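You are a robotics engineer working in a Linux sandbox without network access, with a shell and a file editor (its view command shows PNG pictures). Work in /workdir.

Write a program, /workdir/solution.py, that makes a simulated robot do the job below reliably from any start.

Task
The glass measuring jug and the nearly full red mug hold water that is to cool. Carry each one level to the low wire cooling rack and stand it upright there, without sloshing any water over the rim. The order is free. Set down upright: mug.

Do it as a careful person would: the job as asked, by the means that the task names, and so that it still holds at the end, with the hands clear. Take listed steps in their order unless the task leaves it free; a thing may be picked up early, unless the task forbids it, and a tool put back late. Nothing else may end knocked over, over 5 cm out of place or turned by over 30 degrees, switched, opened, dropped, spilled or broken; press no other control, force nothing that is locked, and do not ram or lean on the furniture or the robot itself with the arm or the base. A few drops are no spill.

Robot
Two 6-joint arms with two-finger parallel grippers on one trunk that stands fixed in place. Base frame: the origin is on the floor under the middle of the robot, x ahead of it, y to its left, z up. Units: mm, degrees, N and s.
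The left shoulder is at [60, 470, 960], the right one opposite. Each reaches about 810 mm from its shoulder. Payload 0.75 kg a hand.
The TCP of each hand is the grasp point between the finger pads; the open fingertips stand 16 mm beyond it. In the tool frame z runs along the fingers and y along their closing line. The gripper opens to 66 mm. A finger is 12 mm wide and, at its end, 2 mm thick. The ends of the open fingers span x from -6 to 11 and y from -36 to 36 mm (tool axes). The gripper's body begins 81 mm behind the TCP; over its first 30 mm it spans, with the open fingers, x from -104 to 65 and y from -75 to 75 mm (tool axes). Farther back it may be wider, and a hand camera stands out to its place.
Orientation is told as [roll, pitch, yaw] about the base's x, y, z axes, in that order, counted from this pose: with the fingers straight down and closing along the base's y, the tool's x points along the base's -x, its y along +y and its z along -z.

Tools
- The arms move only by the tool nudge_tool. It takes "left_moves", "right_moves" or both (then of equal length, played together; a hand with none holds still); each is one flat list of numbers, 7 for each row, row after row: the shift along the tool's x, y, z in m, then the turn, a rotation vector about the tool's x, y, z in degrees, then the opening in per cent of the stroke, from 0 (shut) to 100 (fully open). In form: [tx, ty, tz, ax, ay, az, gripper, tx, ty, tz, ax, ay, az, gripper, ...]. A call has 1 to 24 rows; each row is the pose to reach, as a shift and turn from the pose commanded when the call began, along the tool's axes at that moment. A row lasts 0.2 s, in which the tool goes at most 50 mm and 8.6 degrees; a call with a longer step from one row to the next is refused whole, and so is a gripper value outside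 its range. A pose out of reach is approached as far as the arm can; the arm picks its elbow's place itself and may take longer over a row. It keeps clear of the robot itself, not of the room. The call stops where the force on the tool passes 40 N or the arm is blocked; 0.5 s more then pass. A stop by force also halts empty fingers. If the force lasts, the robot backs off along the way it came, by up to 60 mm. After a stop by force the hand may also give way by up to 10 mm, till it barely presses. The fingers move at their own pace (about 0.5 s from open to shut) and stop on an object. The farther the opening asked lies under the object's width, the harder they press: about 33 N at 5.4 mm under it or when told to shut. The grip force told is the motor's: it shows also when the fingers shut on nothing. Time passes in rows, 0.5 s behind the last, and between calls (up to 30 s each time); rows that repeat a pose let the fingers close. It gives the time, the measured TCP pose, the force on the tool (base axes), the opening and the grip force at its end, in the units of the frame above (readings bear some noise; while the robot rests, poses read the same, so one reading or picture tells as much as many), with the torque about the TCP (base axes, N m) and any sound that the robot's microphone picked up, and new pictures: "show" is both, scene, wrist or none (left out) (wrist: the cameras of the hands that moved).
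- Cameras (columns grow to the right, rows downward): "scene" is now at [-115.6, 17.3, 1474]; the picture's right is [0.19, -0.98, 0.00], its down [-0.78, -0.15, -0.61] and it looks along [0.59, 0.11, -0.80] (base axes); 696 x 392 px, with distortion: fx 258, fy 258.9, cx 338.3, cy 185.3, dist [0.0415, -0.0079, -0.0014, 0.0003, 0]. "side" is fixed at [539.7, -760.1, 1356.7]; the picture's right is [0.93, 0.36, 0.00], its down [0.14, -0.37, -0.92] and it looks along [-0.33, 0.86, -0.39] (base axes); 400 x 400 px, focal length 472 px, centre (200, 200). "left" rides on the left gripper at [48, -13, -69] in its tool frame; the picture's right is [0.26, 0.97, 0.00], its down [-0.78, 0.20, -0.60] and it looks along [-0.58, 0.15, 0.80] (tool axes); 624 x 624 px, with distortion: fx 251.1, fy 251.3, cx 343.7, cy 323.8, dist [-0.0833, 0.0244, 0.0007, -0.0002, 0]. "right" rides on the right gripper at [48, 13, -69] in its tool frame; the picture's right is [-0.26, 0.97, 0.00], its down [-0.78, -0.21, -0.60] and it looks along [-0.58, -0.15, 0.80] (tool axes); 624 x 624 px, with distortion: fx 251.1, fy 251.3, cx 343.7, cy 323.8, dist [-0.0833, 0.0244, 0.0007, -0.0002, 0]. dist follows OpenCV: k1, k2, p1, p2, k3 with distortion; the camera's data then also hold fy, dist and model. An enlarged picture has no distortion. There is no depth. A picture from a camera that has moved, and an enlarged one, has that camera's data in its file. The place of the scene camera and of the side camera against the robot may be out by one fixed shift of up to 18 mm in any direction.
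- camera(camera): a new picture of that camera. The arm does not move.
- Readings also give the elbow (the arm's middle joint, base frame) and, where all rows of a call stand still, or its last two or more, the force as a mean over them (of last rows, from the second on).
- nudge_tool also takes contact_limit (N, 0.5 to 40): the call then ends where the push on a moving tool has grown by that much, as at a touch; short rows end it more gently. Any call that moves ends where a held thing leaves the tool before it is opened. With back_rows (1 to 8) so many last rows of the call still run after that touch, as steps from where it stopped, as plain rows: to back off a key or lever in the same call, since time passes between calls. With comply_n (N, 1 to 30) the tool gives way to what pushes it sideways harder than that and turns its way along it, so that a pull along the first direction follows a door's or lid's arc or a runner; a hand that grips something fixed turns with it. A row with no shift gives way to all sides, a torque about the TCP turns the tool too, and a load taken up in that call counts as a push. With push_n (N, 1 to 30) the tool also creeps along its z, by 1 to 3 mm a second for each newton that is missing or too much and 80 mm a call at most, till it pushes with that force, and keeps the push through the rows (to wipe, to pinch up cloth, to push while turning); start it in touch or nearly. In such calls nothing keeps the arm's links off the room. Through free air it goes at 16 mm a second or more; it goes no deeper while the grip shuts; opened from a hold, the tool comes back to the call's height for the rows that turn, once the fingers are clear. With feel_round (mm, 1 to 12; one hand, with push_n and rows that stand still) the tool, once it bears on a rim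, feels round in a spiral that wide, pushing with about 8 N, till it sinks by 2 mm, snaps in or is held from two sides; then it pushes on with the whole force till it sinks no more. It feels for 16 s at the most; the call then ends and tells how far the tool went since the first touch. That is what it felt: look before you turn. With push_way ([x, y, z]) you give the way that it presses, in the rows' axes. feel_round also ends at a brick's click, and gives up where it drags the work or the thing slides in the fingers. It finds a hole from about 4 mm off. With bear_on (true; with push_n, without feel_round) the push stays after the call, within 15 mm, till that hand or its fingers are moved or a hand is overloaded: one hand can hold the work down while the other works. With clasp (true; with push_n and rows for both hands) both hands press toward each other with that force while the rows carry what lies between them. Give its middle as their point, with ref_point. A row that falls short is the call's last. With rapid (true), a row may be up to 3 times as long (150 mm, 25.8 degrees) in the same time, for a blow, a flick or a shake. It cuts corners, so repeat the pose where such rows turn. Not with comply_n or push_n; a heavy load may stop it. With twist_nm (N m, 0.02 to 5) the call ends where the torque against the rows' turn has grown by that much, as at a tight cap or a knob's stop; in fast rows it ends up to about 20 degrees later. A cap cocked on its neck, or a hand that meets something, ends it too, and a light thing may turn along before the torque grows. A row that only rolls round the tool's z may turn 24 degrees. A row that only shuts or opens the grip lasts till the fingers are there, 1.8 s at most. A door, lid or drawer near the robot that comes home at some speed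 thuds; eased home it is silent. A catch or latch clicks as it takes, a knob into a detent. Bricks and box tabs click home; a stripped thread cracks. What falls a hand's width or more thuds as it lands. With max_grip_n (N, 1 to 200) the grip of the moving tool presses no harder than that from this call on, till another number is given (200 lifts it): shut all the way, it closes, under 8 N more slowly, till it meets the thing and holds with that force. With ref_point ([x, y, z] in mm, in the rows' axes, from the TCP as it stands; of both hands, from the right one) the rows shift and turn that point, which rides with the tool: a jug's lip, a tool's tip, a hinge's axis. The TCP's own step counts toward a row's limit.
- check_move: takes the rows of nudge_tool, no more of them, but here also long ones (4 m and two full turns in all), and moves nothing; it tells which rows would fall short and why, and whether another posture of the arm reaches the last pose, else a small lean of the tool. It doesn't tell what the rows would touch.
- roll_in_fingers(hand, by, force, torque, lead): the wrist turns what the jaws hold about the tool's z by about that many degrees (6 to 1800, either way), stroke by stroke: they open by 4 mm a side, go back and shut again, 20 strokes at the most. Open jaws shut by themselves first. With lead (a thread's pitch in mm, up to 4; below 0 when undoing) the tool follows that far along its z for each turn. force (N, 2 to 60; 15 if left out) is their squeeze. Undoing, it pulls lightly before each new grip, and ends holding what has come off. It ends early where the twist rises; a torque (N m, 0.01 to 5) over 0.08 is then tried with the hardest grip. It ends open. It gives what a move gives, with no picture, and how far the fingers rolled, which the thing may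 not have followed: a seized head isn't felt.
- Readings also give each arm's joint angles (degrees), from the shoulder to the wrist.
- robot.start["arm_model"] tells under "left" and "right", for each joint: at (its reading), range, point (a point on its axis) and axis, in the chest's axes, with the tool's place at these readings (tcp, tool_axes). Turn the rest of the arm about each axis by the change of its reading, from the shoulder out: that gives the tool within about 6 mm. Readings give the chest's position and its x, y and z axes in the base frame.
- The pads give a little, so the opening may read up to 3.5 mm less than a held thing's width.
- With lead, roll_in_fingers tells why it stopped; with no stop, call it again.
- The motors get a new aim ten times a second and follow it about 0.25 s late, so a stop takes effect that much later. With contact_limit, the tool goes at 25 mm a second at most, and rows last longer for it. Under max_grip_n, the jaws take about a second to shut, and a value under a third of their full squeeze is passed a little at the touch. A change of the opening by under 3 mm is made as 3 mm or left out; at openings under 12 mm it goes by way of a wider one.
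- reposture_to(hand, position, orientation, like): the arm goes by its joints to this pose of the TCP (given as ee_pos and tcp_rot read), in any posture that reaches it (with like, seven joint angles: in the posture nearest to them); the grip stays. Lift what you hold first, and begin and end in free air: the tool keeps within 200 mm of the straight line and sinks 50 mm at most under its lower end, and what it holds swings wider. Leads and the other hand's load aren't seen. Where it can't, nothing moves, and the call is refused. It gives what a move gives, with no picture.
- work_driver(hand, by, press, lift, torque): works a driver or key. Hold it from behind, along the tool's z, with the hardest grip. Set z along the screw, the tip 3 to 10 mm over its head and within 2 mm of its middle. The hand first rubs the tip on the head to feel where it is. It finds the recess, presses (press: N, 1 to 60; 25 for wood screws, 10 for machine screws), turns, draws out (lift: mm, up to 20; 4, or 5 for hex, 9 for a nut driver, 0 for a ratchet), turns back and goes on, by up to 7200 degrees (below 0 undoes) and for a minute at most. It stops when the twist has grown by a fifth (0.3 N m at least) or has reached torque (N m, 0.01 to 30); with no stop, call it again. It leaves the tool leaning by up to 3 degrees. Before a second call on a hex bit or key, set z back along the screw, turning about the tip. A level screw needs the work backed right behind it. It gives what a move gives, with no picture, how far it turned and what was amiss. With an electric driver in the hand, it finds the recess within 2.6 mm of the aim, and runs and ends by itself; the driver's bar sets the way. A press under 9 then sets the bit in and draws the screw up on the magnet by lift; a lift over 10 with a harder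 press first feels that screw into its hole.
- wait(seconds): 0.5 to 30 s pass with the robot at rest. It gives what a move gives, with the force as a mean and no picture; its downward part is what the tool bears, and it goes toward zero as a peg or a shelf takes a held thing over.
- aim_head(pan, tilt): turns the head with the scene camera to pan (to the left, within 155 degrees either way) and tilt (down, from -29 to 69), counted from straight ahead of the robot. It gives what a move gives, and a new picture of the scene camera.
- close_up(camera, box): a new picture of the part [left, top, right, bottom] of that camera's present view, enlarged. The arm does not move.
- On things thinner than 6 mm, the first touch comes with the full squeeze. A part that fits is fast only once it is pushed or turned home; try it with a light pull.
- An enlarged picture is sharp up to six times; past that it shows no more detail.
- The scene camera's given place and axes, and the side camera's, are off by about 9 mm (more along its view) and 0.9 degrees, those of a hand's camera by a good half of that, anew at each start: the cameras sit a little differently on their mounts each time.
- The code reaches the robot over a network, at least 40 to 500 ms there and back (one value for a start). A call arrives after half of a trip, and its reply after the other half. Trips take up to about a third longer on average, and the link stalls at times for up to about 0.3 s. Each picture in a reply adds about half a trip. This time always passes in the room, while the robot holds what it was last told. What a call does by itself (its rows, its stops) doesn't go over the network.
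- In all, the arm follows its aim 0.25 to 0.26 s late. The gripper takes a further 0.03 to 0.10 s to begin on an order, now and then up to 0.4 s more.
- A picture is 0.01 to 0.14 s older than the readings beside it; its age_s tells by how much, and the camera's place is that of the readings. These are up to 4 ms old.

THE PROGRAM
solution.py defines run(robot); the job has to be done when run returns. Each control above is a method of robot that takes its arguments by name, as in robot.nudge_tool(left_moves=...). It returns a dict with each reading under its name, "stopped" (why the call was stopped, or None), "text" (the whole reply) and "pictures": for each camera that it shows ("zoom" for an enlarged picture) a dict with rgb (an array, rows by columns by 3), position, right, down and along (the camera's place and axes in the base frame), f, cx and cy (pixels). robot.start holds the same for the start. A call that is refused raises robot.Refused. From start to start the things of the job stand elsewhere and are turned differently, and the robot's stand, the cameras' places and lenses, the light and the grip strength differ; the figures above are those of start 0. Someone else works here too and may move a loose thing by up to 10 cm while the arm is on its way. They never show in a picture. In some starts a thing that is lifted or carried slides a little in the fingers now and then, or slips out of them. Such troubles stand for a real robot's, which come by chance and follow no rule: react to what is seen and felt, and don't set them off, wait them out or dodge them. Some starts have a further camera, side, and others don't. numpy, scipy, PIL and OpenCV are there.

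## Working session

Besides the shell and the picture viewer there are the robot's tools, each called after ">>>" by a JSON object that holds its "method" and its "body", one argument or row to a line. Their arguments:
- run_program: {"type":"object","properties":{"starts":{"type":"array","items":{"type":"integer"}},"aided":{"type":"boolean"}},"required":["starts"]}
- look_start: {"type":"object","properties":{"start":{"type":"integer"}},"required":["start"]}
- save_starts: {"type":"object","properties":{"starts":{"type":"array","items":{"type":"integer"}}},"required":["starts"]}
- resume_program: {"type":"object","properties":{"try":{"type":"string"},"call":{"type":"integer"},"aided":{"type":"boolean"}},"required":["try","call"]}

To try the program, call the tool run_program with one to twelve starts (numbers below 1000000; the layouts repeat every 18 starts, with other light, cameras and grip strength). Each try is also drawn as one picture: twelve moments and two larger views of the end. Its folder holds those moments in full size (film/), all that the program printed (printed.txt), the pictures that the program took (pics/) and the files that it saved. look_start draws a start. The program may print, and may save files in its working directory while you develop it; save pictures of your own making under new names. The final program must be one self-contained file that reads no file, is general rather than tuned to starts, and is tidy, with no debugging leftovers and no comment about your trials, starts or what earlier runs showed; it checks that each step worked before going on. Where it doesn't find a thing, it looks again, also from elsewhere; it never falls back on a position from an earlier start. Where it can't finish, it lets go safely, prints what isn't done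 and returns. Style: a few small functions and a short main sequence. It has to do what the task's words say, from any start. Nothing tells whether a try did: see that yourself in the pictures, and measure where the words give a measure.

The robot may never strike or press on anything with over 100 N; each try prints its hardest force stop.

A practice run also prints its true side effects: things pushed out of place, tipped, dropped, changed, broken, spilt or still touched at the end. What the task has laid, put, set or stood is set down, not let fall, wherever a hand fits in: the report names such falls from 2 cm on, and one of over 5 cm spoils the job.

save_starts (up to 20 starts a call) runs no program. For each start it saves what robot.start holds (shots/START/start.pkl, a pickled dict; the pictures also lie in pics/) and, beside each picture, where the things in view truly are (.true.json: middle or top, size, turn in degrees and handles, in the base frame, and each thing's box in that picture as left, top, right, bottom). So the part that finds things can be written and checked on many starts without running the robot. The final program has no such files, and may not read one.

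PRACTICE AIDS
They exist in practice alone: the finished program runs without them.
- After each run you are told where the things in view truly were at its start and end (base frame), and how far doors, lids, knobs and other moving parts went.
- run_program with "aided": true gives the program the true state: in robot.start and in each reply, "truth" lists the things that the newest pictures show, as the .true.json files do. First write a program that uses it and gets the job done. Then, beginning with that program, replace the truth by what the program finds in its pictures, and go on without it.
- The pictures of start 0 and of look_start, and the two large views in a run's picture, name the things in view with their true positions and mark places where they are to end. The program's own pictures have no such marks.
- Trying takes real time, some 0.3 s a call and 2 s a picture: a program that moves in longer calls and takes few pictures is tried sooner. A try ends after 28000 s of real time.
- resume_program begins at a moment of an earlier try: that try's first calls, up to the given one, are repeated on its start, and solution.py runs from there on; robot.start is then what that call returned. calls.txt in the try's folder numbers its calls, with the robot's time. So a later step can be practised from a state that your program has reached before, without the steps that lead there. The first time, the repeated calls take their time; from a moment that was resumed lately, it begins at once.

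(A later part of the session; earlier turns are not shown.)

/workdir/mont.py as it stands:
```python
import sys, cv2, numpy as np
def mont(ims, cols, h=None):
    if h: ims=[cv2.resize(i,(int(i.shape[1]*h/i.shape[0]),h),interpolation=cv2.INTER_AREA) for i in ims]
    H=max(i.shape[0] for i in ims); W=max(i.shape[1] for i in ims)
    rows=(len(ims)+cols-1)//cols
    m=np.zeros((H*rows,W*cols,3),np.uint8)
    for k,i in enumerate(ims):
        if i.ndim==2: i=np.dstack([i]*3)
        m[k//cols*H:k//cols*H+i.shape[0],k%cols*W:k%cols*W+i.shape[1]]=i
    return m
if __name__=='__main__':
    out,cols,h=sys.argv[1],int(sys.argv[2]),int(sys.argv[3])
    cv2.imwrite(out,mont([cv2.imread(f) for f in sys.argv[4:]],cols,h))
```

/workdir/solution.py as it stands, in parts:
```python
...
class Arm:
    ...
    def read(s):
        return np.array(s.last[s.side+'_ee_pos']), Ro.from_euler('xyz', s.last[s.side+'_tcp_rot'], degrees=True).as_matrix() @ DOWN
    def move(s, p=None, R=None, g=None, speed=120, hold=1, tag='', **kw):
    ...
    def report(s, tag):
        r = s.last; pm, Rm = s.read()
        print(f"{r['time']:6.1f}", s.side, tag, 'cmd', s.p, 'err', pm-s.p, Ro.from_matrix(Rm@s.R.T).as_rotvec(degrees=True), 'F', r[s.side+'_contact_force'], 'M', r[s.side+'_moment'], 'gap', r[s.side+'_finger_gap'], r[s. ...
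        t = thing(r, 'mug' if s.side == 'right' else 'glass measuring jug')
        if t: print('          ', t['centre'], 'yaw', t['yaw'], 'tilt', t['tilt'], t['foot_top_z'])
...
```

>>> {"method": "run_program", "body": {
  "starts": [0],
  "aided": true
}}

```text
start 0: the program ran to its end; ended at 68 s after 34 calls; force stops 1, the hardest at 40 N; side effects: mug tipped; spilled 270 ml or g; something was spilt; picture: runs/003_start0/film.png
truly, at the start (base frame, mm): glass measuring jug middle [439.0, 465.0, 965.0], turned 78.0 degrees; cooling rack top [429.0, 82.0, 928.0], turned -94.0 degrees; mug middle [408.0, -295.0, 957.0], turned 147.0 degrees; cooling rack middle [429.0, 82.0, 919.0], turned -94.0 degrees
truly, at the end (base frame, mm): glass measuring jug middle [421.0, 162.0, 983.0], turned 58.0 degrees; cooling rack top [429.0, 82.0, 928.0], turned -94.0 degrees; mug middle [360.0, -145.0, 950.0], turned 161.0 degrees; milk pan middle [760.0, -365.0, 973.0], turned 45.0 degrees; near left burner knob middle [671.0, -569.0, 926.0], turned to 0.0 degrees (shut 0.0, open 200.0); clear bowl cover middle [760.0, 641.0, 1142.0], turned -90.0 degrees; steel mixer bowl middle [769.0, 616.0, 1029.0], turned -71.0 degrees; near right burner knob middle [769.0, -569.0, 926.0], turned to 0.0 degrees (shut 0.0, open 200.0); cooling rack middle [429.0, 82.0, 919.0], turned -94.0 degrees
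truly, parts that move: near left burner knob turns from 0 (shut) to 200 (open) degrees: 0 at the start, 0 to 0 on the way, 0 at the end; near right burner knob turns from 0 (shut) to 200 (open) degrees: 0 at the start, 0 to 0 on the way, 0 at the end
 458.0, 965.0] yaw 67.0 tilt 0 [909.0, 1022.0]
  43.2 left lift cmd [ 385.2  476.4 1022. ] err [-0.5  1.  -6.1] [-0.9  0.3  0.6] F [-4.4, 0.6, -10.4] M [0.09, -0.79, 0.09] gap 5.1 32.8 
           [426.0, 450.0, 970.0] yaw 59.0 tilt 7 [906.0, 1034.0]
  44.9 left lift cmd [ 385.2  476.4 1042. ] err [ -2.9   0.9 -10.3] [-0.9  1.4  0.2] F [-7.8, -0.2, -14.6] M [0.13, -0.14, 0.03] gap 4.8 33.4 
           [420.0, 451.0, 982.0] yaw 59.0 tilt 12 [910.0, 1053.0]
  47.3 left lift cmd [ 385.2  476.4 1072. ] err [ -0.9   0.7 -10.5] [-0.9  1.4  0.1] F [-8.9, -1.1, -16.3] M [0.12, -0.15, 0.01] gap 4.8 33.0 
           [422.0, 451.0, 1011.0] yaw 58.0 tilt 12 [940.0, 1083.0]
  52.9 left carry cmd [ 375.2  183.4 1072. ] err [-1.4  2.5 -5. ] [0.3 0.6 0. ] F [-14.4, 13.3, -16.8] M [-0.21, 0.0, -0.06] gap 4.8 32.6 
           [412.0, 169.0, 1017.0] yaw 58.0 tilt 13 [948.0, 1086.0]
  54.8 left lower cmd [ 375.2  183.4 1052. ] err [-0.4  0.6 -2.3] [0.2 0.5 0. ] F [3.2, -0.8, 0.5] M [0.34, 0.65, -0.05] gap 4.8 32.6 
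           [413.0, 167.0, 1000.0] yaw 58.0 tilt 13 [931.0, 1069.0]
  56.2 left lower cmd [ 375.2  183.4 1042. ] err [-0.1 -0.  -1.8] [0.2 0.4 0. ] F [6.0, -3.9, 4.6] M [0.26, 0.44, -0.06] gap 4.8 33.0 
           [414.0, 166.0, 991.0] yaw 58.0 tilt 12 [923.0, 1059.0]
  57.6 left lower cmd [ 375.2  183.4 1032. ] err [ 0.9 -1.4  0.7] [-0.1  0.  -0.1] F [8.7, -8.6, 10.8] M [0.14, 0.05, -0.02] gap 5.3 32.6 
           [418.0, 163.0, 988.0] yaw 57.0 tilt 8 [923.0, 1053.0]
  59.0 left lower cmd [ 375.2  183.4 1022. ] err [ 1.  -1.5  3.2] [-0.4 -0.3 -0.1] F [8.5, -9.4, 11.8] M [-0.09, -0.21, 0.04] gap 6.1 33.0 
           [421.0, 161.0, 985.0] yaw 58.0 tilt 2 [926.0, 1043.0]
  60.1 left lower cmd [ 375.2  183.4 1017. ] err [ 1.4 -1.8  6.5] [-0.8 -0.7 -0.1] F [8.6, -7.3, 15.1] M [-0.16, -0.27, 0.01] gap 6.1 32.7 
           [422.0, 161.0, 984.0] yaw 58.0 tilt 1 [926.0, 1042.0]
  61.9 left open cmd [ 375.2  183.4 1017. ] err [ 0.4 -0.7  4.4] [-0.5 -0.4 -0.1] F [0.6, -1.6, 4.9] M [0.08, 0.13, -0.01] gap 39.3 0.0 
           [421.0, 162.0, 983.0] yaw 58.0 tilt 0 [928.0, 1038.0]
  64.6 left up cmd [ 375.2  183.4 1122. ] err [-1.6 -0.   2.2] [-0.3 -0.3 -0.3] F [-15.4, 13.5, -13.6] M [-0.3, -0.34, 0.0] gap 39.3 0.1 
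           [421.0, 162.0, 983.0] yaw 58.0 tilt 0 [928.0, 1038.0]
  68.0 left away cmd [ 385.2  476.4 1122. ] err [ 3.1  0.7 -6.6] [-0.7  1.3 -0. ] F [13.9, -0.3, 7.9] M [0.05, 0.44, 0.05] gap 39.3 0.2 
           [421.0, 162.0, 983.0] yaw 58.0 tilt 0 [928.0, 1038.0]
```

```bash
cd /workdir; cat $(ls -d runs/* | tail -1)/printed.txt; ls $(ls -d runs/* | tail -1)/pics | grep png | tr '\n' ' '
```

```text
   3.2 right above cmd [ 408. -332. 1096.] err [ 1.8  0.2 -6. ] [ 0.2  1.  -0.1] F [14.3, 5.8, 8.4] M [-0.25, 0.26, -0.05] gap 66.0 0.0 
           [408.0, -295.0, 957.0] yaw 147.0 tilt 0 [910.0, 1005.0]
   5.7 right down cmd [ 408. -332. 1006.] err [ 0.7 -0.4 -0.4] [ 0.5  0.2 -0.3] F [10.6, 3.1, 6.3] M [-0.22, 0.36, -0.01] gap 40.0 0.0 
           [408.0, -295.0, 957.0] yaw 147.0 tilt 0 [910.0, 1005.0]
   7.9 right close cmd [ 408. -332. 1006.] err [ 0.2  1.4 -0.2] [0.9 0.2 0.2] F [4.7, 1.9, 2.1] M [-0.03, 0.19, -0.02] gap 4.4 33.6 
           [387.0, -289.0, 958.0] yaw 177.0 tilt 2 [908.0, 1008.0]
   9.8 right lift cmd [ 408. -332. 1026.] err [-2.  -0.2 -9.5] [0.3 1.4 0.2] F [-10.3, -3.2, -14.0] M [0.05, -0.39, -0.05] gap 4.4 32.9 
           [384.0, -292.0, 968.0] yaw 177.0 tilt 1 [920.0, 1017.0]
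  11.6 right lift cmd [ 408. -332. 1046.] err [ -1.5  -0.6 -11.8] [0.2 1.8 0.2] F [-7.8, -3.3, -15.4] M [0.05, -0.39, 0.0] gap 4.4 32.9 
           [384.0, -293.0, 986.0] yaw 177.0 tilt 1 [938.0, 1035.0]
  13.9 right lift cmd [ 408. -332. 1076.] err [ -0.5  -0.2 -10.7] [0.2 1.6 0.3] F [-8.3, -2.9, -16.4] M [0.03, -0.42, 0.02] gap 4.4 32.6 
           [385.0, -292.0, 1017.0] yaw 177.0 tilt 1 [969.0, 1066.0]
  18.1 right carry cmd [ 429.  -45. 1076.] err [ -3.1 -61.5 -10.8] [-1.2  1.6  0.3] F [-0.2, -0.6, -5.1] M [-0.55, 0.41, 0.1] gap 4.2 32.7 
           [406.0, -60.0, 1036.0] yaw 178.0 tilt 4 [985.0, 1088.0]
  20.1 right lower cmd [ 429.  -45. 1056.] err [ -1.7 -59.3 -16.3] [-1.6  2.   0. ] F [-5.8, -5.7, -5.9] M [-0.29, 0.14, -0.02] gap 4.2 33.6 stopped in row 5 (right hand): the force on the tool passed its limit at 40 N (the readings are from after the stop); the commanded pose is now the measured one
           [402.0, -63.0, 991.0] yaw 178.0 tilt 2 [941.0, 1040.0]
  21.9 right lower cmd [ 429.  -45. 1046.] err [ -0.5 -46.   -1. ] [ 0.6 -0.7 -0. ] F [-4.5, -4.6, -4.2] M [0.06, -0.31, 0.04] gap 4.2 33.3 
           [406.0, -47.0, 1001.0] yaw 178.0 tilt 2 [952.0, 1051.0]
  23.3 right lower cmd [ 429.  -45. 1036.] err [ -1.4 -46.4 -12. ] [-0.8  0.6 -0.3] F [-10.0, -12.4, -12.3] M [-0.41, 0.2, -0.05] gap 4.1 33.2 
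           [401.0, -50.0, 976.0] yaw 178.0 tilt 0 [928.0, 1023.0]
  24.7 right lower cmd [ 429.  -45. 1026.] err [ -0.7 -45.6  -3.1] [ 0.1 -0.2 -0.1] F [17.3, 17.3, 14.5] M [-0.48, 0.4, 0.06] gap 4.1 33.2 
           [402.0, -49.0, 975.0] yaw 179.0 tilt 0 [928.0, 1023.0]
  25.8 right lower cmd [ 429.  -45. 1021.] err [ -0.8 -45.8   1.7] [ 0.5 -0.6 -0.1] F [19.8, 17.7, 20.3] M [-0.47, 0.34, 0.01] gap 4.1 32.9 
           [402.0, -48.0, 975.0] yaw 179.0 tilt 0 [928.0, 1023.0]
  28.0 right open cmd [ 429.  -45. 1021.] err [ -0.8 -45.5  -1. ] [ 0.5 -0.5 -0. ] F [16.4, 16.8, 9.8] M [-0.25, 0.37, 0.05] gap 39.1 0.2 
           [402.0, -48.0, 975.0] yaw 178.0 tilt 0 [928.0, 1023.0]
  29.5 right up cmd [ 429.  -45. 1126.] err [ -3.6 -46.1 -74.9] [ 0.7 -0.9  0.2] F [-6.7, -7.3, -1.4] M [0.26, -0.17, 0.07] gap 39.1 0.1 
           [402.0, -48.0, 975.0] yaw 178.0 tilt 0 [928.0, 1023.0]
  32.7 right away cmd [ 408. -332. 1126.] err [ -2.1 -43.6 -86.6] [ 1.   0.6 -0. ] F [16.1, 5.6, 5.8] M [-0.04, 0.43, -0.05] gap 39.1 0.0 
           [360.0, -145.0, 950.0] yaw 161.0 tilt 103 [876.0, 1023.0]
  36.5 left above cmd [ 385.2  476.4 1092. ] err [-2.3 -0.4 -2.2] [-0.7 -0.  -0.4] F [-12.3, -1.9, -8.8] M [-0.08, -0.41, -0.05] gap 66.0 0.0 
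           [439.0, 465.0, 965.0] yaw 78.0 tilt 0 [910.0, 1021.0]
  39.0 left down cmd [ 385.2  476.4 1002. ] err [ 0.4 -0.   3.6] [-0.7 -0.4  0.2] F [0.4, 0.2, 7.5] M [-0.08, 0.44, 0.03] gap 40.0 0.0 
           [439.0, 465.0, 965.0] yaw 78.0 tilt 0 [910.0, 1021.0]
  41.3 left close cmd [ 385.2  476.4 1002. ] err [1.7 2.1 3.6] [-0.5 -0.9  1.1] F [5.9, 3.0, 8.8] M [-0.3, -0.4, 0.18] gap 7.3 32.9 
           [435.0, 458.0, 965.0] yaw 67.0 tilt 0 [909.0, 1022.0]
  43.2 left lift cmd [ 385.2  476.4 1022. ] err [-0.5  1.  -6.1] [-0.9  0.3  0.6] F [-4.4, 0.6, -10.4] M [0.09, -0.79, 0.09] gap 5.1 32.8 
           [426.0, 450.0, 970.0] yaw 59.0 tilt 7 [906.0, 1034.0]
  44.9 left lift cmd [ 385.2  476.4 1042. ] err [ -2.9   0.9 -10.3] [-0.9  1.4  0.2] F [-7.8, -0.2, -14.6] M [0.13, -0.14, 0.03] gap 4.8 33.4 
           [420.0, 451.0, 982.0] yaw 59.0 tilt 12 [910.0, 1053.0]
  47.3 left lift cmd [ 385.2  476.4 1072. ] err [ -0.9   0.7 -10.5] [-0.9  1.4  0.1] F [-8.9, -1.1, -16.3] M [0.12, -0.15, 0.01] gap 4.8 33.0 
           [422.0, 451.0, 1011.0] yaw 58.0 tilt 12 [940.0, 1083.0]
  52.9 left carry cmd [ 375.2  183.4 1072. ] err [-1.4  2.5 -5. ] [0.3 0.6 0. ] F [-14.4, 13.3, -16.8] M [-0.21, 0.0, -0.06] gap 4.8 32.6 
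           [412.0, 169.0, 1017.0] yaw 58.0 tilt 13 [948.0, 1086.0]
  54.8 left lower cmd [ 375.2  183.4 1052. ] err [-0.4  0.6 -2.3] [0.2 0.5 0. ] F [3.2, -0.8, 0.5] M [0.34, 0.65, -0.05] gap 4.8 32.6 
           [413.0, 167.0, 1000.0] yaw 58.0 tilt 13 [931.0, 1069.0]
  56.2 left lower cmd [ 375.2  183.4 1042. ] err [-0.1 -0.  -1.8] [0.2 0.4 0. ] F [6.0, -3.9, 4.6] M [0.26, 0.44, -0.06] gap 4.8 33.0 
           [414.0, 166.0, 991.0] yaw 58.0 tilt 12 [923.0, 1059.0]
  57.6 left lower cmd [ 375.2  183.4 1032. ] err [ 0.9 -1.4  0.7] [-0.1  0.  -0.1] F [8.7, -8.6, 10.8] M [0.14, 0.05, -0.02] gap 5.3 32.6 
           [418.0, 163.0, 988.0] yaw 57.0 tilt 8 [923.0, 1053.0]
  59.0 left lower cmd [ 375.2  183.4 1022. ] err [ 1.  -1.5  3.2] [-0.4 -0.3 -0.1] F [8.5, -9.4, 11.8] M [-0.09, -0.21, 0.04] gap 6.1 33.0 
           [421.0, 161.0, 985.0] yaw 58.0 tilt 2 [926.0, 1043.0]
  60.1 left lower cmd [ 375.2  183.4 1017. ] err [ 1.4 -1.8  6.5] [-0.8 -0.7 -0.1] F [8.6, -7.3, 15.1] M [-0.16, -0.27, 0.01] gap 6.1 32.7 
           [422.0, 161.0, 984.0] yaw 58.0 tilt 1 [926.0, 1042.0]
  61.9 left open cmd [ 375.2  183.4 1017. ] err [ 0.4 -0.7  4.4] [-0.5 -0.4 -0.1] F [0.6, -1.6, 4.9] M [0.08, 0.13, -0.01] gap 39.3 0.0 
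           [421.0, 162.0, 983.0] yaw 58.0 tilt 0 [928.0, 1038.0]
  64.6 left up cmd [ 375.2  183.4 1122. ] err [-1.6 -0.   2.2] [-0.3 -0.3 -0.3] F [-15.4, 13.5, -13.6] M [-0.3, -0.34, 0.0] gap 39.3 0.1 
           [421.0, 162.0, 983.0] yaw 58.0 tilt 0 [928.0, 1038.0]
  68.0 left away cmd [ 385.2  476.4 1122. ] err [ 3.1  0.7 -6.6] [-0.7  1.3 -0. ] F [13.9, -0.3, 7.9] M [0.05, 0.44, 0.05] gap 39.3 0.2 
           [421.0, 162.0, 983.0] yaw 58.0 tilt 0 [928.0, 1038.0]
000_left.png 000_right.png 000_scene.png 000_side.png 001_right.png 001_scene.png 002_right.png 002_scene.png 003_right.png 003_scene.png 006_right.png 006_scene.png 007_side.png 008_right.png 008_scene.png 009_zoom.png 016_right.png 016_scene.png 018_right.png 018_scene.png 019_left.png 019_scene.png 020_left.png 020_scene.png 021_left.png 021_scene.png 024_left.png 024_scene.png 025_side.png 026_left.png 026_scene.png 027_zoom.png 034_left.png 034_scene.png 036_left.png 036_scene.png 
```

View /workdir/runs/003_start0/film.png

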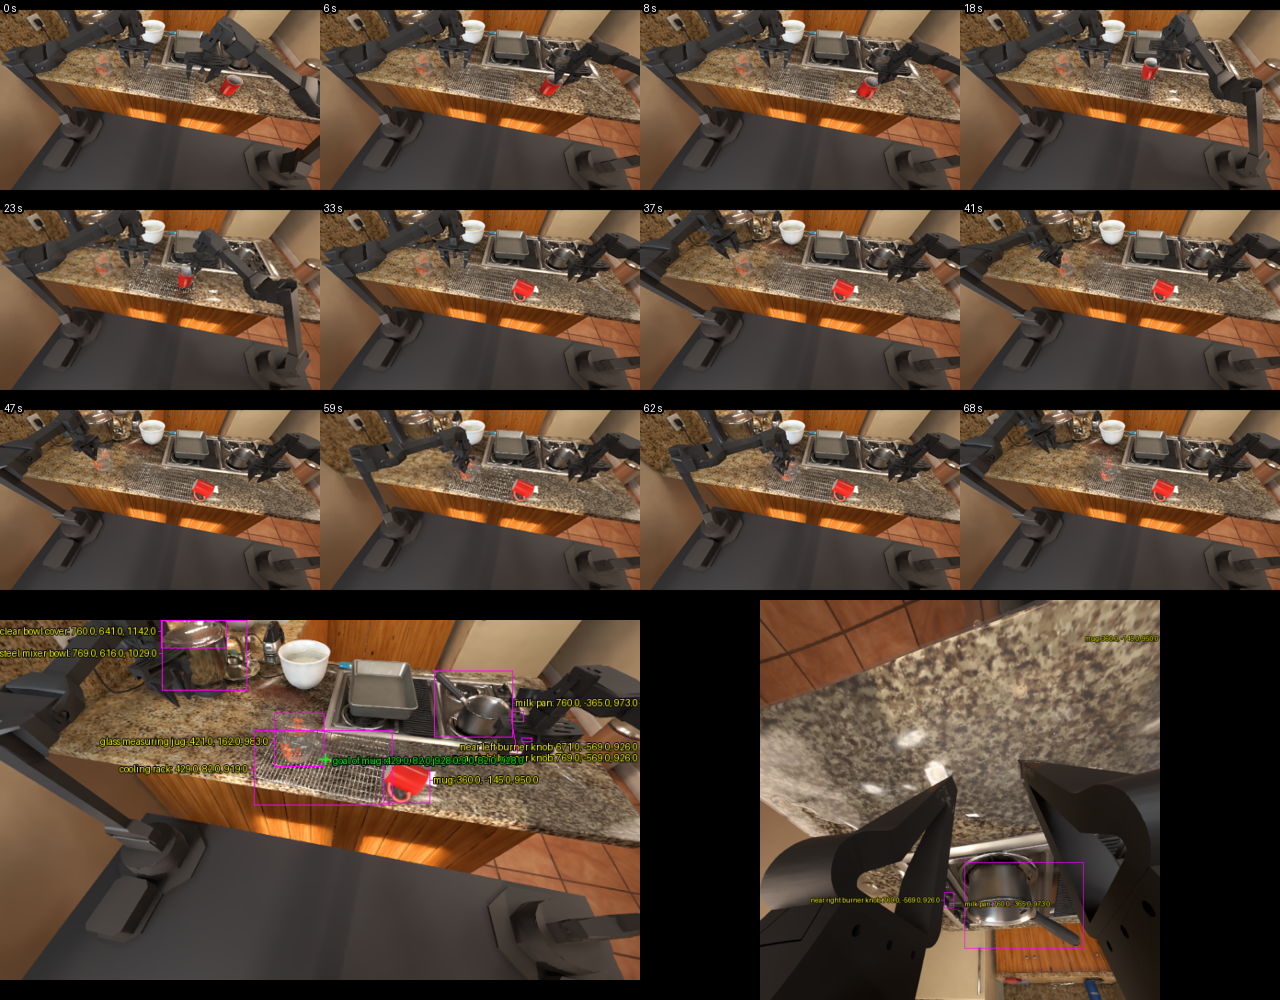

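```bash
cd /workdir; python3 mont.py my/a.png 4 380 runs/003_start0/pics/00[1236]_right.png runs/003_start0/pics/0{19,20,21,24}_left.png
```

```text
(no output)
```

View /workdir/my/a.png

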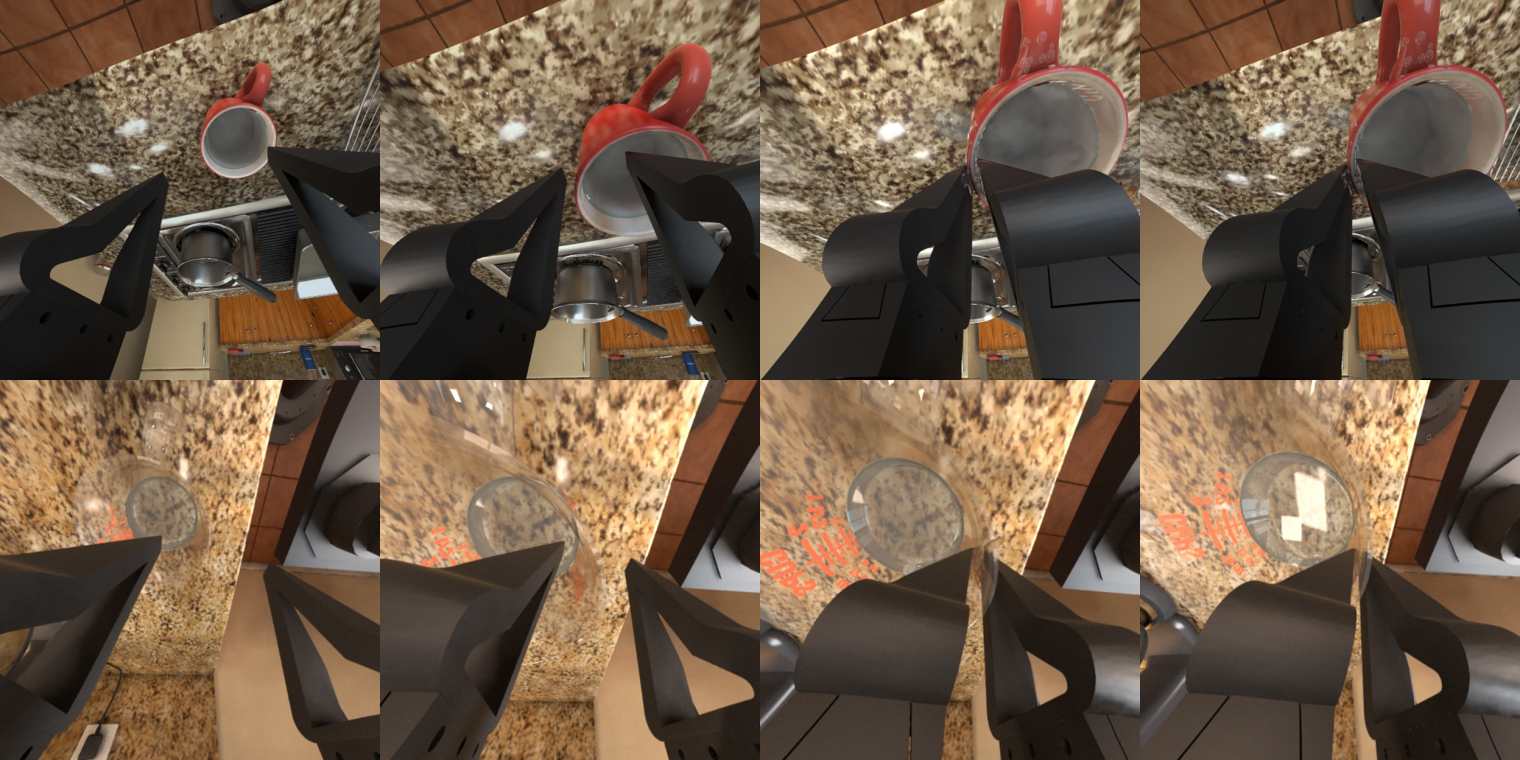

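```bash
cd /workdir; cat > lib1.py <<'EOF'
import numpy as np, pickle, cv2
from scipy.spatial.transform import Rotation as Ro
np.set_printoptions(precision=1, suppress=True, linewidth=200)
DOWN = np.diag([-1., 1, -1])
UP = np.array([0, 0, 1.])
LOG = []
def rot(ax, a): return Ro.from_euler(ax, a, degrees=True).as_matrix()
def way(a): return rot('z', a)[:, 0]
def wrap(a): return (a+180) % 360-180
def axes(q): return rot('z', q[3]) @ rot('x', q[5]) @ rot('y', q[4]) @ DOWN
class Arm:
    # q = x, y, z, yaw, lean, roll
    def __init__(s, robot, side):
        s.robot, s.side, s.last = robot, side, robot.start
        s.p, s.R = s.read(); s.g = 100
        s.q = np.r_[s.p, 0, 0, 0]
        s.sh = np.array([60, 470 if side == 'left' else -470, 960.])
    def az(s, p): return np.degrees(np.arctan2(p[1]-s.sh[1], p[0]-s.sh[0]))
    def stretch(s, q): return np.linalg.norm(q[:3]-200*axes(q)[:, 2]-s.sh)
    def read(s):
        return np.array(s.last[s.side+'_ee_pos']), rot('xyz', s.last[s.side+'_tcp_rot']) @ DOWN
    def move(s, q=None, g=None, speed=120, turn=27, hold=1, tag='', n=None, **kw):
        q = s.q if q is None else np.array(q, float); g = s.g if g is None else g
        n = n or int(np.ceil(max(np.linalg.norm((q-s.q)[:3])/speed/0.2, np.linalg.norm((q-s.q)[3:])/turn/.2, 1)))
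        t = np.r_[(1-np.cos(np.pi*np.arange(1, n+1)/n))/2, np.ones(hold)]
        gs = np.r_[np.linspace(s.g, g, n+1)[1:], [g]*hold]
        q0 = s.q
        for k in range(0, len(t), 24):
            rows = []
            for u, gg in zip(t[k:k+24], gs[k:k+24]):
                qq = q0+u*(q-q0)
                rows += [*(s.R.T@(qq[:3]-s.p)/1000), *Ro.from_matrix(s.R.T@axes(qq)).as_rotvec(degrees=True), gg]
            s.last = r = s.robot.nudge_tool(**{s.side+'_moves': rows}, **(kw if k+24 >= len(t) else {}))
            s.p, s.R, s.q, s.g = qq[:3], axes(qq), qq, gg
            if r['stopped']: break
        s.report(tag)
        if r['stopped']: s.p, s.R = s.read(); s.q = np.r_[s.p, s.q[3:]]
        return r
    def report(s, tag):
        r = s.last; pm, Rm = s.read()
        t = thing(r, 'mug' if s.side == 'right' else 'glass measuring jug')
        print(f"{r['time']:5.1f}", s.side[0], tag, s.q.round(), 'err', pm-s.p, Ro.from_matrix(Rm@s.R.T).as_rotvec(degrees=True), 'Fz', r[s.side+'_contact_force'][2], 'gap', r[s.side+'_finger_gap'], 'j7', r[s.side+'_joint angles'][6], r['stopped'] or '', *((t['centre'], t['yaw'], 'tilt', t['tilt']) if t else ()))
        LOG.append((s.side, tag, s.q.copy(), r))
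def thing(r, name):
    for t in r.get('truth', []):
        if t['name'] == name and 'centre' in t: return t
def up(z): return np.array([0, 0, z, 0, 0, 0.])
def save():
    for _, _, _, r in LOG:
        for p in r['pictures'].values():
            if p['rgb'].ndim == 3: p['rgb'] = cv2.imencode('.png', p['rgb'])[1]
    pickle.dump(LOG, open('log.pkl', 'wb'))
EOF
cat lib1.py - > solution.py <<'EOF'
LEAN = 35
def axis(t): return np.array(t['centre'])+way(t['yaw'])*(-19 if t['name'] == 'mug' else 20)
def pose(a, c, delta, side, rad, z, taper):
    yaw = a.az(c)+delta-180*np.sign(delta)
    p = c-side*rad*way(yaw+90)
    return np.array([p[0], p[1], z, yaw, LEAN, side*taper])
def run(robot):
    arms = {s: Arm(robot, s) for s in ('left', 'right')}
    for s, a in arms.items():
        a.move([300, a.sh[1]*1.15, 1200, 0, 0, 0], speed=150, tag='park')
    r = robot.aim_head(pan=5, tilt=45); LOG.append(('head', 'scene', None, r))
    for x in (70, 240, 410):
        LOG.append(('head', 'tile', None, robot.close_up(camera='scene', box=[x, 130, x+220, 255])))
    for side, name in (('right', 'mug'), ('left', 'glass measuring jug')):
        a = arms[side]; t = thing(r, name)
        rad, z, taper = (37, 1005-15+13+3, 0) if name == 'mug' else (58, 1021-35+16, 8)
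        opts = []
        for delta in (25, -25, 40, -40, 55, -55):
            sd = np.sign(delta)
            q = pose(a, axis(t), delta, sd, rad, z, taper)
            off = abs(wrap(q[3]-90*sd-t['yaw']))
            if name != 'mug': off = min(off, 180-off)
            opts.append((min(off, 75)-abs(delta)*.2, delta, sd))
        _, delta, sd = max(opts); print(delta, sd)
        q = pose(a, axis(t), delta, sd, 0, z, 0); q[:3] += way(q[3])*60
        t = thing(a.move(q+up(150), tag='hover', show='wrist'), name) or t
        q = pose(a, axis(t), delta, sd, rad, z, taper)
        t = thing(a.move(q+up(55), tag='pre', show='wrist'), name) or t
        q = pose(a, axis(t), delta, sd, rad, z, taper)
        a.move(q+up(55), g=60, tag='pre2')
        a.move(q, speed=40, tag='down', show='wrist')
        a.move(g=0, n=12, hold=2, tag='close', show='wrist')
        a.move(q+up(25), speed=20, tag='lift')
        r = a.move(q+up(50), speed=20, tag='lift', show='both')
        rack = thing(r, 'cooling rack'); u = way(rack['yaw']); u *= np.sign(u[1]*a.sh[1])
        q2 = pose(a, np.array(rack['centre'])+u*110, 25*np.sign(delta), sd, rad, z, taper)
        print('stretch', a.stretch(q+up(50)), a.stretch(q2+up(50)))
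        a.move(q2+up(50), n=23, tag='carry', show='both')
        LOG.append(('head', 'rack', None, robot.close_up(camera='scene', box=[220, 120, 480, 270])))
        for dz in (38, 30, 26, 22, 18, 14, 10): a.move(q2+up(dz), speed=20, tag='lower')
        a.move(g=60, n=12, tag='open')
        a.move(q2+up(90), speed=60, tag='up')
        a.move([300, a.sh[1]*1.15, 1200, 0, 0, 0], g=100, tag='park')
    save()
EOF
```

```text
(no output)
```

>>> {"method": "run_program", "body": {
  "starts": [0],
  "aided": true
}}

```text
start 0: the program crashed; ended at 86 s after 35 calls; force stops 0; side effects: measuring jug is still touched; picture: runs/004_start0/film.png
truly, at the start (base frame, mm): glass measuring jug middle [439.0, 465.0, 965.0], turned 78.0 degrees; cooling rack top [429.0, 82.0, 928.0], turned -94.0 degrees; mug middle [408.0, -295.0, 957.0], turned 147.0 degrees; cooling rack middle [429.0, 82.0, 919.0], turned -94.0 degrees
truly, at the end (base frame, mm): glass measuring jug middle [429.0, 476.0, 978.0], turned 81.0 degrees; cooling rack top [429.0, 82.0, 928.0], turned -94.0 degrees; mug middle [407.0, -13.0, 975.0], turned 167.0 degrees; steel mixer bowl middle [769.0, 616.0, 1029.0], turned -71.0 degrees; clear bowl cover middle [760.0, 641.0, 1142.0], turned -90.0 degrees
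truly, parts that move: near left burner knob turns from 0 (shut) to 200 (open) degrees: 0 at the start, 0 to 0 on the way, 0 at the end; near right burner knob turns from 0 (shut) to 200 (open) degrees: 0 at the start, 0 to 0 on the way, 0 at the end; stand mixer whisk turns from 0 (shut) to 360 (open) degrees: 0 at the start, 0 to 0 on the way, 0 at the end
 gap 5.3 j7 -146.0  [406.0, -14.0, 976.0] 166.0 tilt 1
 42.5 r lower [ 437.  -61. 1024.  206.   35.    0.] err [ 1.6 -0.   1.9] [ 0.1 -0.3  0.2] Fz 10.4 gap 5.3 j7 -145.9  [407.0, -13.0, 975.0] 166.0 tilt 0
 43.5 r lower [ 437.  -61. 1020.  206.   35.    0.] err [1.7 0.1 5.8] [ 0.3 -0.5  0.2] Fz 12.9 gap 5.3 j7 -145.8  [407.0, -13.0, 975.0] 166.0 tilt 0
 44.4 r lower [ 437.  -61. 1016.  206.   35.    0.] err [ 1.8 -0.1  9.7] [ 0.6 -0.9  0.3] Fz 13.9 gap 5.3 j7 -145.4  [407.0, -13.0, 975.0] 166.0 tilt 0
 48.7 r open [ 437.  -61. 1016.  206.   35.    0.] err [ 1.8 -0.   9.8] [ 0.6 -0.9  0.3] Fz 0.2 gap 39.1 j7 -145.5  [407.0, -13.0, 975.0] 167.0 tilt 0
 50.8 r up [ 437.  -61. 1096.  206.   35.    0.] err [-0.9 -0.4 -0.4] [0.1 0.3 0.2] Fz -10.8 gap 39.1 j7 -150.8  [407.0, -13.0, 975.0] 167.0 tilt 0
 60.0 r park [ 300. -540. 1200.    0.    0.    0.] err [ 2.1 -3.9 -6.7] [1.4 0.9 0.4] Fz -0.5 gap 66.0 j7 -17.8  [407.0, -13.0, 975.0] 167.0 tilt 0
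55 1
 66.1 l hover [ 411.  434. 1152. -123.   35.    0.] err [ 3.3 -0.4 -6.2] [-0.2  1.1  0.6] Fz 7.2 gap 66.0 j7 -102.2  [439.0, 465.0, 965.0] 78.0 tilt 0
 68.2 l pre [ 394.  516. 1057. -123.   35.    8.] err [ 3.4 -1.9 -7.3] [-0.6  0.9  0. ] Fz 3.8 gap 66.0 j7 -101.6  [439.0, 465.0, 965.0] 78.0 tilt 0
 69.4 l pre2 [ 394.  516. 1057. -123.   35.    8.] err [ 3.  -2.3 -7.8] [-0.8  1.  -0.1] Fz -0.5 gap 40.0 j7 -101.8  [439.0, 465.0, 965.0] 78.0 tilt 0
 71.6 l down [ 394.  516. 1002. -123.   35.    8.] err [-1.  -0.7  3.5] [-1.2 -0.5  0.1] Fz 7.4 gap 40.0 j7 -95.0  [439.0, 465.0, 965.0] 78.0 tilt 0
 81.8 l close [ 394.  516. 1002. -123.   35.    8.] err [-0.  -2.1  2.3] [-0.9 -0.4 -0.4] Fz 3.8 gap 7.1 j7 -95.1  [438.0, 470.0, 966.0] 82.0 tilt 1
 84.0 l lift [ 394.  516. 1027. -123.   35.    8.] err [ -2.2  -1.4 -12.4] [-1.   1.9 -0.1] Fz -12.9 gap 7.0 j7 -98.6  [433.0, 473.0, 968.0] 82.0 tilt 6
 86.2 l lift [ 394.  516. 1052. -123.   35.    8.] err [ -1.7  -0.9 -19.8] [-0.5  3.3 -0.4] Fz -17.8 gap 7.5 j7 -102.0  [429.0, 476.0, 978.0] 81.0 tilt 13
Traceback (most recent call last):
  File "solution.py", line 87, in run
    rack = thing(r, 'cooling rack'); u = way(rack['yaw']); u *= np.sign(u[1]*a.sh[1])
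                                             ~~~~^^^^^^^
TypeError: 'NoneType' object is not subscriptable
```

```bash
cd /workdir; head -32 $(ls -d runs/* | tail -1)/printed.txt; ls -la $(ls -d runs/* | tail -1); df -h .
```

```text
  3.4 l park [ 300.  540. 1200.    0.    0.    0.] err [-2.   0.8 -1.8] [-1.  -0.2 -0. ] Fz -12.5 gap 66.0 j7 -17.1  [439.0, 465.0, 965.0] 78.0 tilt 0
  7.4 r park [ 300. -540. 1200.    0.    0.    0.] err [-2.9 -2.  -4. ] [ 1.2  0.1 -0.1] Fz -16.0 gap 66.0 j7 -17.3  [408.0, -295.0, 957.0] 147.0 tilt 0
-25 -1
 17.1 r hover [ 364. -305. 1156.  179.   35.    0.] err [ 1.8  0.8 -2.1] [ 0.1  0.5 -0.3] Fz 9.7 gap 66.0 j7 -137.0  [408.0, -295.0, 957.0] 147.0 tilt 0
 18.9 r pre [ 424. -342. 1061.  179.   35.    0.] err [-0.8 -1.3  6. ] [ 0.8 -0.5 -0.2] Fz 7.0 gap 66.0 j7 -144.4  [408.0, -295.0, 957.0] 147.0 tilt 0
 20.1 r pre2 [ 424. -342. 1061.  179.   35.    0.] err [-1.3 -1.3  4.7] [ 1.2 -0.1 -0.2] Fz 5.4 gap 40.0 j7 -144.8  [408.0, -295.0, 957.0] 147.0 tilt 0
 22.3 r down [ 424. -342. 1006.  179.   35.    0.] err [-0.7  0.   5.3] [ 1.2 -0.1 -0.2] Fz 7.8 gap 40.0 j7 -139.3  [408.0, -295.0, 957.0] 147.0 tilt 0
 27.0 r close [ 424. -342. 1006.  179.   35.    0.] err [-0.9 -0.3  3. ] [ 0.7 -0.2  0.5] Fz 2.0 gap 5.3 j7 -139.8  [413.0, -288.0, 959.0] 140.0 tilt 1
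 29.2 r lift [ 424. -342. 1031.  179.   35.    0.] err [ -3.7  -1.5 -12.9] [-0.1  2.1  0.2] Fz -15.8 gap 5.3 j7 -142.3  [410.0, -291.0, 966.0] 140.0 tilt 3
 31.4 r lift [ 424. -342. 1056.  179.   35.    0.] err [ -1.4  -1.6 -19.4] [-0.7  2.7  0.1] Fz -17.6 gap 5.3 j7 -144.2  [412.0, -292.0, 984.0] 140.0 tilt 4
stretch 382.16202969729176 521.1390326577858
 36.8 r carry [ 437.  -61. 1056.  206.   35.    0.] err [-1.5 -3.  -7.5] [-1.1  1.  -0.1] Fz -14.1 gap 5.3 j7 -148.1  [404.0, -19.0, 996.0] 166.0 tilt 3
 38.4 r lower [ 437.  -61. 1044.  206.   35.    0.] err [-0.5 -1.3 -1. ] [-0.7  0.8  0.1] Fz 4.0 gap 5.3 j7 -147.8  [405.0, -17.0, 991.0] 166.0 tilt 2
 39.6 r lower [ 437.  -61. 1036.  206.   35.    0.] err [-1.  -1.6 -1. ] [-0.7  0.7  0.1] Fz 2.7 gap 5.3 j7 -147.3  [405.0, -17.0, 982.0] 166.0 tilt 2
 40.5 r lower [ 437.  -61. 1032.  206.   35.    0.] err [-0.7 -1.3 -0.6] [-0.7  0.7  0.1] Fz 2.3 gap 5.3 j7 -147.0  [405.0, -17.0, 979.0] 166.0 tilt 2
 41.5 r lower [ 437.  -61. 1028.  206.   35.    0.] err [ 0.4 -0.5 -1.1] [-0.1  0.3 -0.2] Fz 7.6 gap 5.3 j7 -146.0  [406.0, -14.0, 976.0] 166.0 tilt 1
 42.5 r lower [ 437.  -61. 1024.  206.   35.    0.] err [ 1.6 -0.   1.9] [ 0.1 -0.3  0.2] Fz 10.4 gap 5.3 j7 -145.9  [407.0, -13.0, 975.0] 166.0 tilt 0
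 43.5 r lower [ 437.  -61. 1020.  206.   35.    0.] err [1.7 0.1 5.8] [ 0.3 -0.5  0.2] Fz 12.9 gap 5.3 j7 -145.8  [407.0, -13.0, 975.0] 166.0 tilt 0
 44.4 r lower [ 437.  -61. 1016.  206.   35.    0.] err [ 1.8 -0.1  9.7] [ 0.6 -0.9  0.3] Fz 13.9 gap 5.3 j7 -145.4  [407.0, -13.0, 975.0] 166.0 tilt 0
 48.7 r open [ 437.  -61. 1016.  206.   35.    0.] err [ 1.8 -0.   9.8] [ 0.6 -0.9  0.3] Fz 0.2 gap 39.1 j7 -145.5  [407.0, -13.0, 975.0] 167.0 tilt 0
 50.8 r up [ 437.  -61. 1096.  206.   35.    0.] err [-0.9 -0.4 -0.4] [0.1 0.3 0.2] Fz -10.8 gap 39.1 j7 -150.8  [407.0, -13.0, 975.0] 167.0 tilt 0
 60.0 r park [ 300. -540. 1200.    0.    0.    0.] err [ 2.1 -3.9 -6.7] [1.4 0.9 0.4] Fz -0.5 gap 66.0 j7 -17.8  [407.0, -13.0, 975.0] 167.0 tilt 0
55 1
 66.1 l hover [ 411.  434. 1152. -123.   35.    0.] err [ 3.3 -0.4 -6.2] [-0.2  1.1  0.6] Fz 7.2 gap 66.0 j7 -102.2  [439.0, 465.0, 965.0] 78.0 tilt 0
 68.2 l pre [ 394.  516. 1057. -123.   35.    8.] err [ 3.4 -1.9 -7.3] [-0.6  0.9  0. ] Fz 3.8 gap 66.0 j7 -101.6  [439.0, 465.0, 965.0] 78.0 tilt 0
 69.4 l pre2 [ 394.  516. 1057. -123.   35.    8.] err [ 3.  -2.3 -7.8] [-0.8  1.  -0.1] Fz -0.5 gap 40.0 j7 -101.8  [439.0, 465.0, 965.0] 78.0 tilt 0
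 71.6 l down [ 394.  516. 1002. -123.   35.    8.] err [-1.  -0.7  3.5] [-1.2 -0.5  0.1] Fz 7.4 gap 40.0 j7 -95.0  [439.0, 465.0, 965.0] 78.0 tilt 0
 81.8 l close [ 394.  516. 1002. -123.   35.    8.] err [-0.  -2.1  2.3] [-0.9 -0.4 -0.4] Fz 3.8 gap 7.1 j7 -95.1  [438.0, 470.0, 966.0] 82.0 tilt 1
 84.0 l lift [ 394.  516. 1027. -123.   35.    8.] err [ -2.2  -1.4 -12.4] [-1.   1.9 -0.1] Fz -12.9 gap 7.0 j7 -98.6  [433.0, 473.0, 968.0] 82.0 tilt 6
 86.2 l lift [ 394.  516. 1052. -123.   35.    8.] err [ -1.7  -0.9 -19.8] [-0.5  3.3 -0.4] Fz -17.8 gap 7.5 j7 -102.0  [429.0, 476.0, 978.0] 81.0 tilt 13
Traceback (most recent call last):
total 1580
drwxr-xr-x 4 agent agent    4096 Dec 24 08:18 .
drwxr-xr-x 5 agent agent    4096 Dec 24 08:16 ..
-rw-r--r-- 1 agent agent     710 Jan  1  1970 calls.txt
drwxr-xr-x 2 agent agent    4096 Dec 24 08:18 film
-rw-r--r-- 1 agent agent 1578316 Jan  1  1970 film.png
drwxr-xr-x 2 agent agent    4096 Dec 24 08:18 pics
-rw-r--r-- 1 agent agent    4630 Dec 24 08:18 printed.txt
-rw-r--r-- 1 agent agent    5349 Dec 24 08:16 solution.py
Filesystem      Size  Used Avail Use% Mounted on
/dev/vda        252G  1.5G   80G   2% /
```

```bash
cd /workdir; ls runs/004_start0/pics | grep png | tr '\n' ' '; python3 mont.py my/a.png 4 390 runs/004_start0/pics/0{07,08,10,13}_right.png runs/004_start0/pics/0{28,29,31,35}_left.png
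```

```text
000_left.png 000_right.png 000_scene.png 000_side.png 004_scene.png 005_zoom.png 006_zoom.png 007_zoom.png 010_right.png 011_right.png 014_right.png 015_right.png 018_right.png 018_scene.png 019_right.png 019_scene.png 020_zoom.png 037_left.png 038_left.png 040_left.png 042_left.png 045_left.png 045_scene.png [ WARN:0@0.011] global loadsave.cpp:275 findDecoder imread_('runs/004_start0/pics/007_right.png'): can't open/read file: check file path/integrity
[ WARN:0@0.011] global loadsave.cpp:275 findDecoder imread_('runs/004_start0/pics/008_right.png'): can't open/read file: check file path/integrity
[ WARN:0@0.022] global loadsave.cpp:275 findDecoder imread_('runs/004_start0/pics/013_right.png'): can't open/read file: check file path/integrity
[ WARN:0@0.023] global loadsave.cpp:275 findDecoder imread_('runs/004_start0/pics/028_left.png'): can't open/read file: check file path/integrity
[ WARN:0@0.023] global loadsave.cpp:275 findDecoder imread_('runs/004_start0/pics/029_left.png'): can't open/read file: check file path/integrity
[ WARN:0@0.023] global loadsave.cpp:275 findDecoder imread_('runs/004_start0/pics/031_left.png'): can't open/read file: check file path/integrity
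[ WARN:0@0.023] global loadsave.cpp:275 findDecoder imread_('runs/004_start0/pics/035_left.png'): can't open/read file: check file path/integrity
Traceback (most recent call last):
  File "/workdir/mont.py", line 13, in <module>
    cv2.imwrite(out,mont([cv2.imread(f) for f in sys.argv[4:]],cols,h))
                    ~~~~^^^^^^^^^^^^^^^^^^^^^^^^^^^^^^^^^^^^^^^^^^^^^^
  File "/workdir/mont.py", line 3, in mont
    if h: ims=[cv2.resize(i,(int(i.shape[1]*h/i.shape[0]),h),interpolation=cv2.INTER_AREA) for i in ims]
                                 ^^^^^^^
AttributeError: 'NoneType' object has no attribute 'shape'
```

```bash
cd /workdir; python3 mont.py my/a.png 4 390 runs/004_start0/pics/0{10,11,14,18}_right.png runs/004_start0/pics/0{37,38,42,45}_left.png
```

```text
(no output)
```

View /workdir/my/a.png

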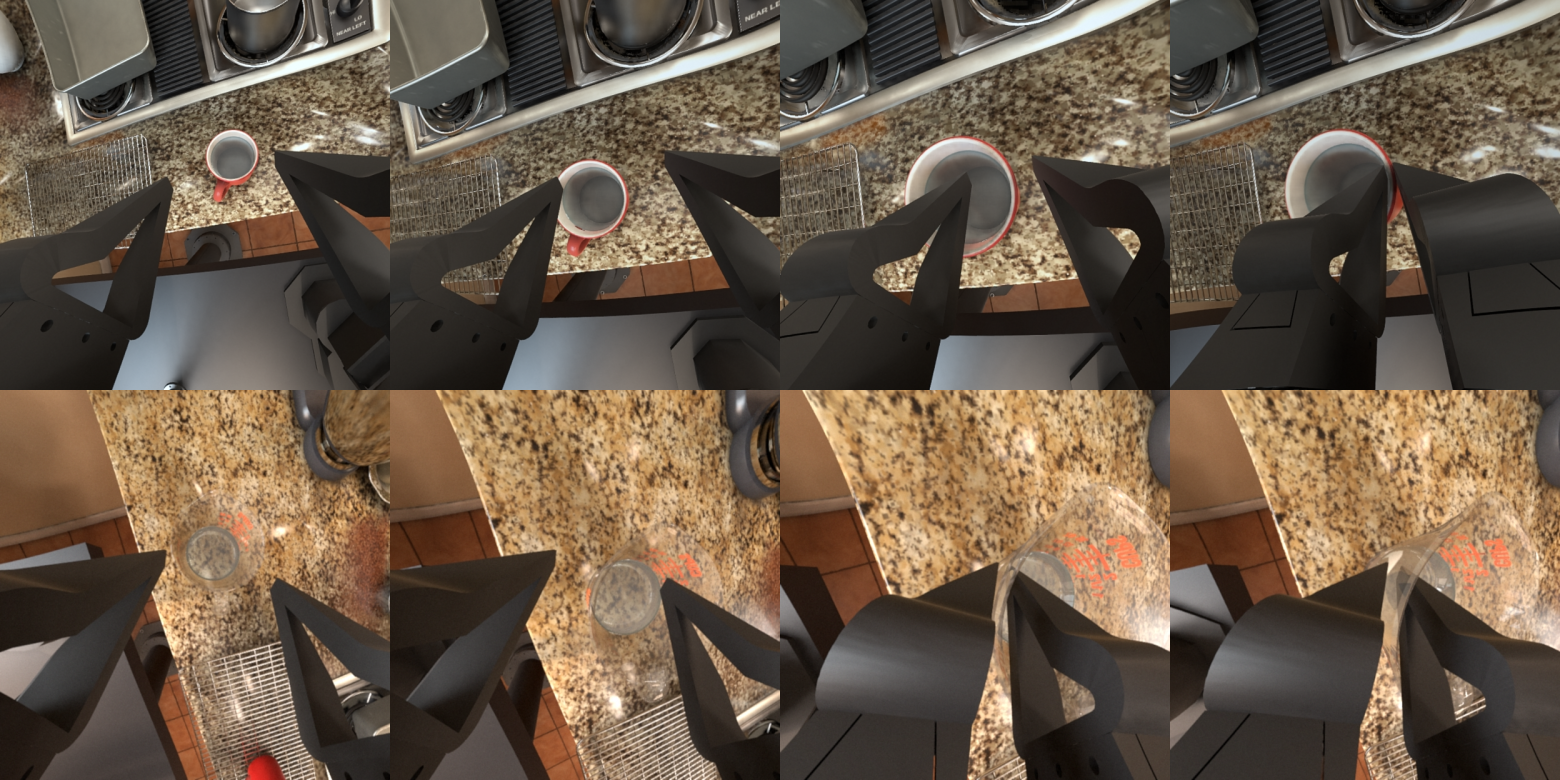

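```bash
cd /workdir; python3 - <<'EOF'
s=open('solution.py').read()
s=s.replace("r = robot.aim_head(pan=5, tilt=45);","r0 = r = robot.aim_head(pan=5, tilt=45);")
s=s.replace("t = thing(r, name)\n","t = thing(r0, name)\n")
s=s.replace("rack = thing(r, 'cooling rack');","rack = thing(r, 'cooling rack') or thing(r0, 'cooling rack');")
s=s.replace("r = a.move(q+up(50), speed=20, tag='lift', show='both')","H = 55 if name == 'mug' else 72; r = a.move(q+up(H), speed=20, tag='lift', show='wrist')")
s=s.replace("a.move(q2+up(50), n=23, tag='carry', show='both')","a.move(q2+up(H-8), n=23, tag='carry', show='wrist')")
s=s.replace("(38, 30, 26, 22, 18, 14, 10)","(36, 30, 24, 18, 12)")
s=s.replace("    save()\n","    LOG.append(('head', 'end', None, robot.close_up(camera='scene', box=[220, 120, 480, 270])))\n    save()\n    print('.'*1500)\n")
open('solution.py','w').write(s)
EOF
```

```text
(no output)
```

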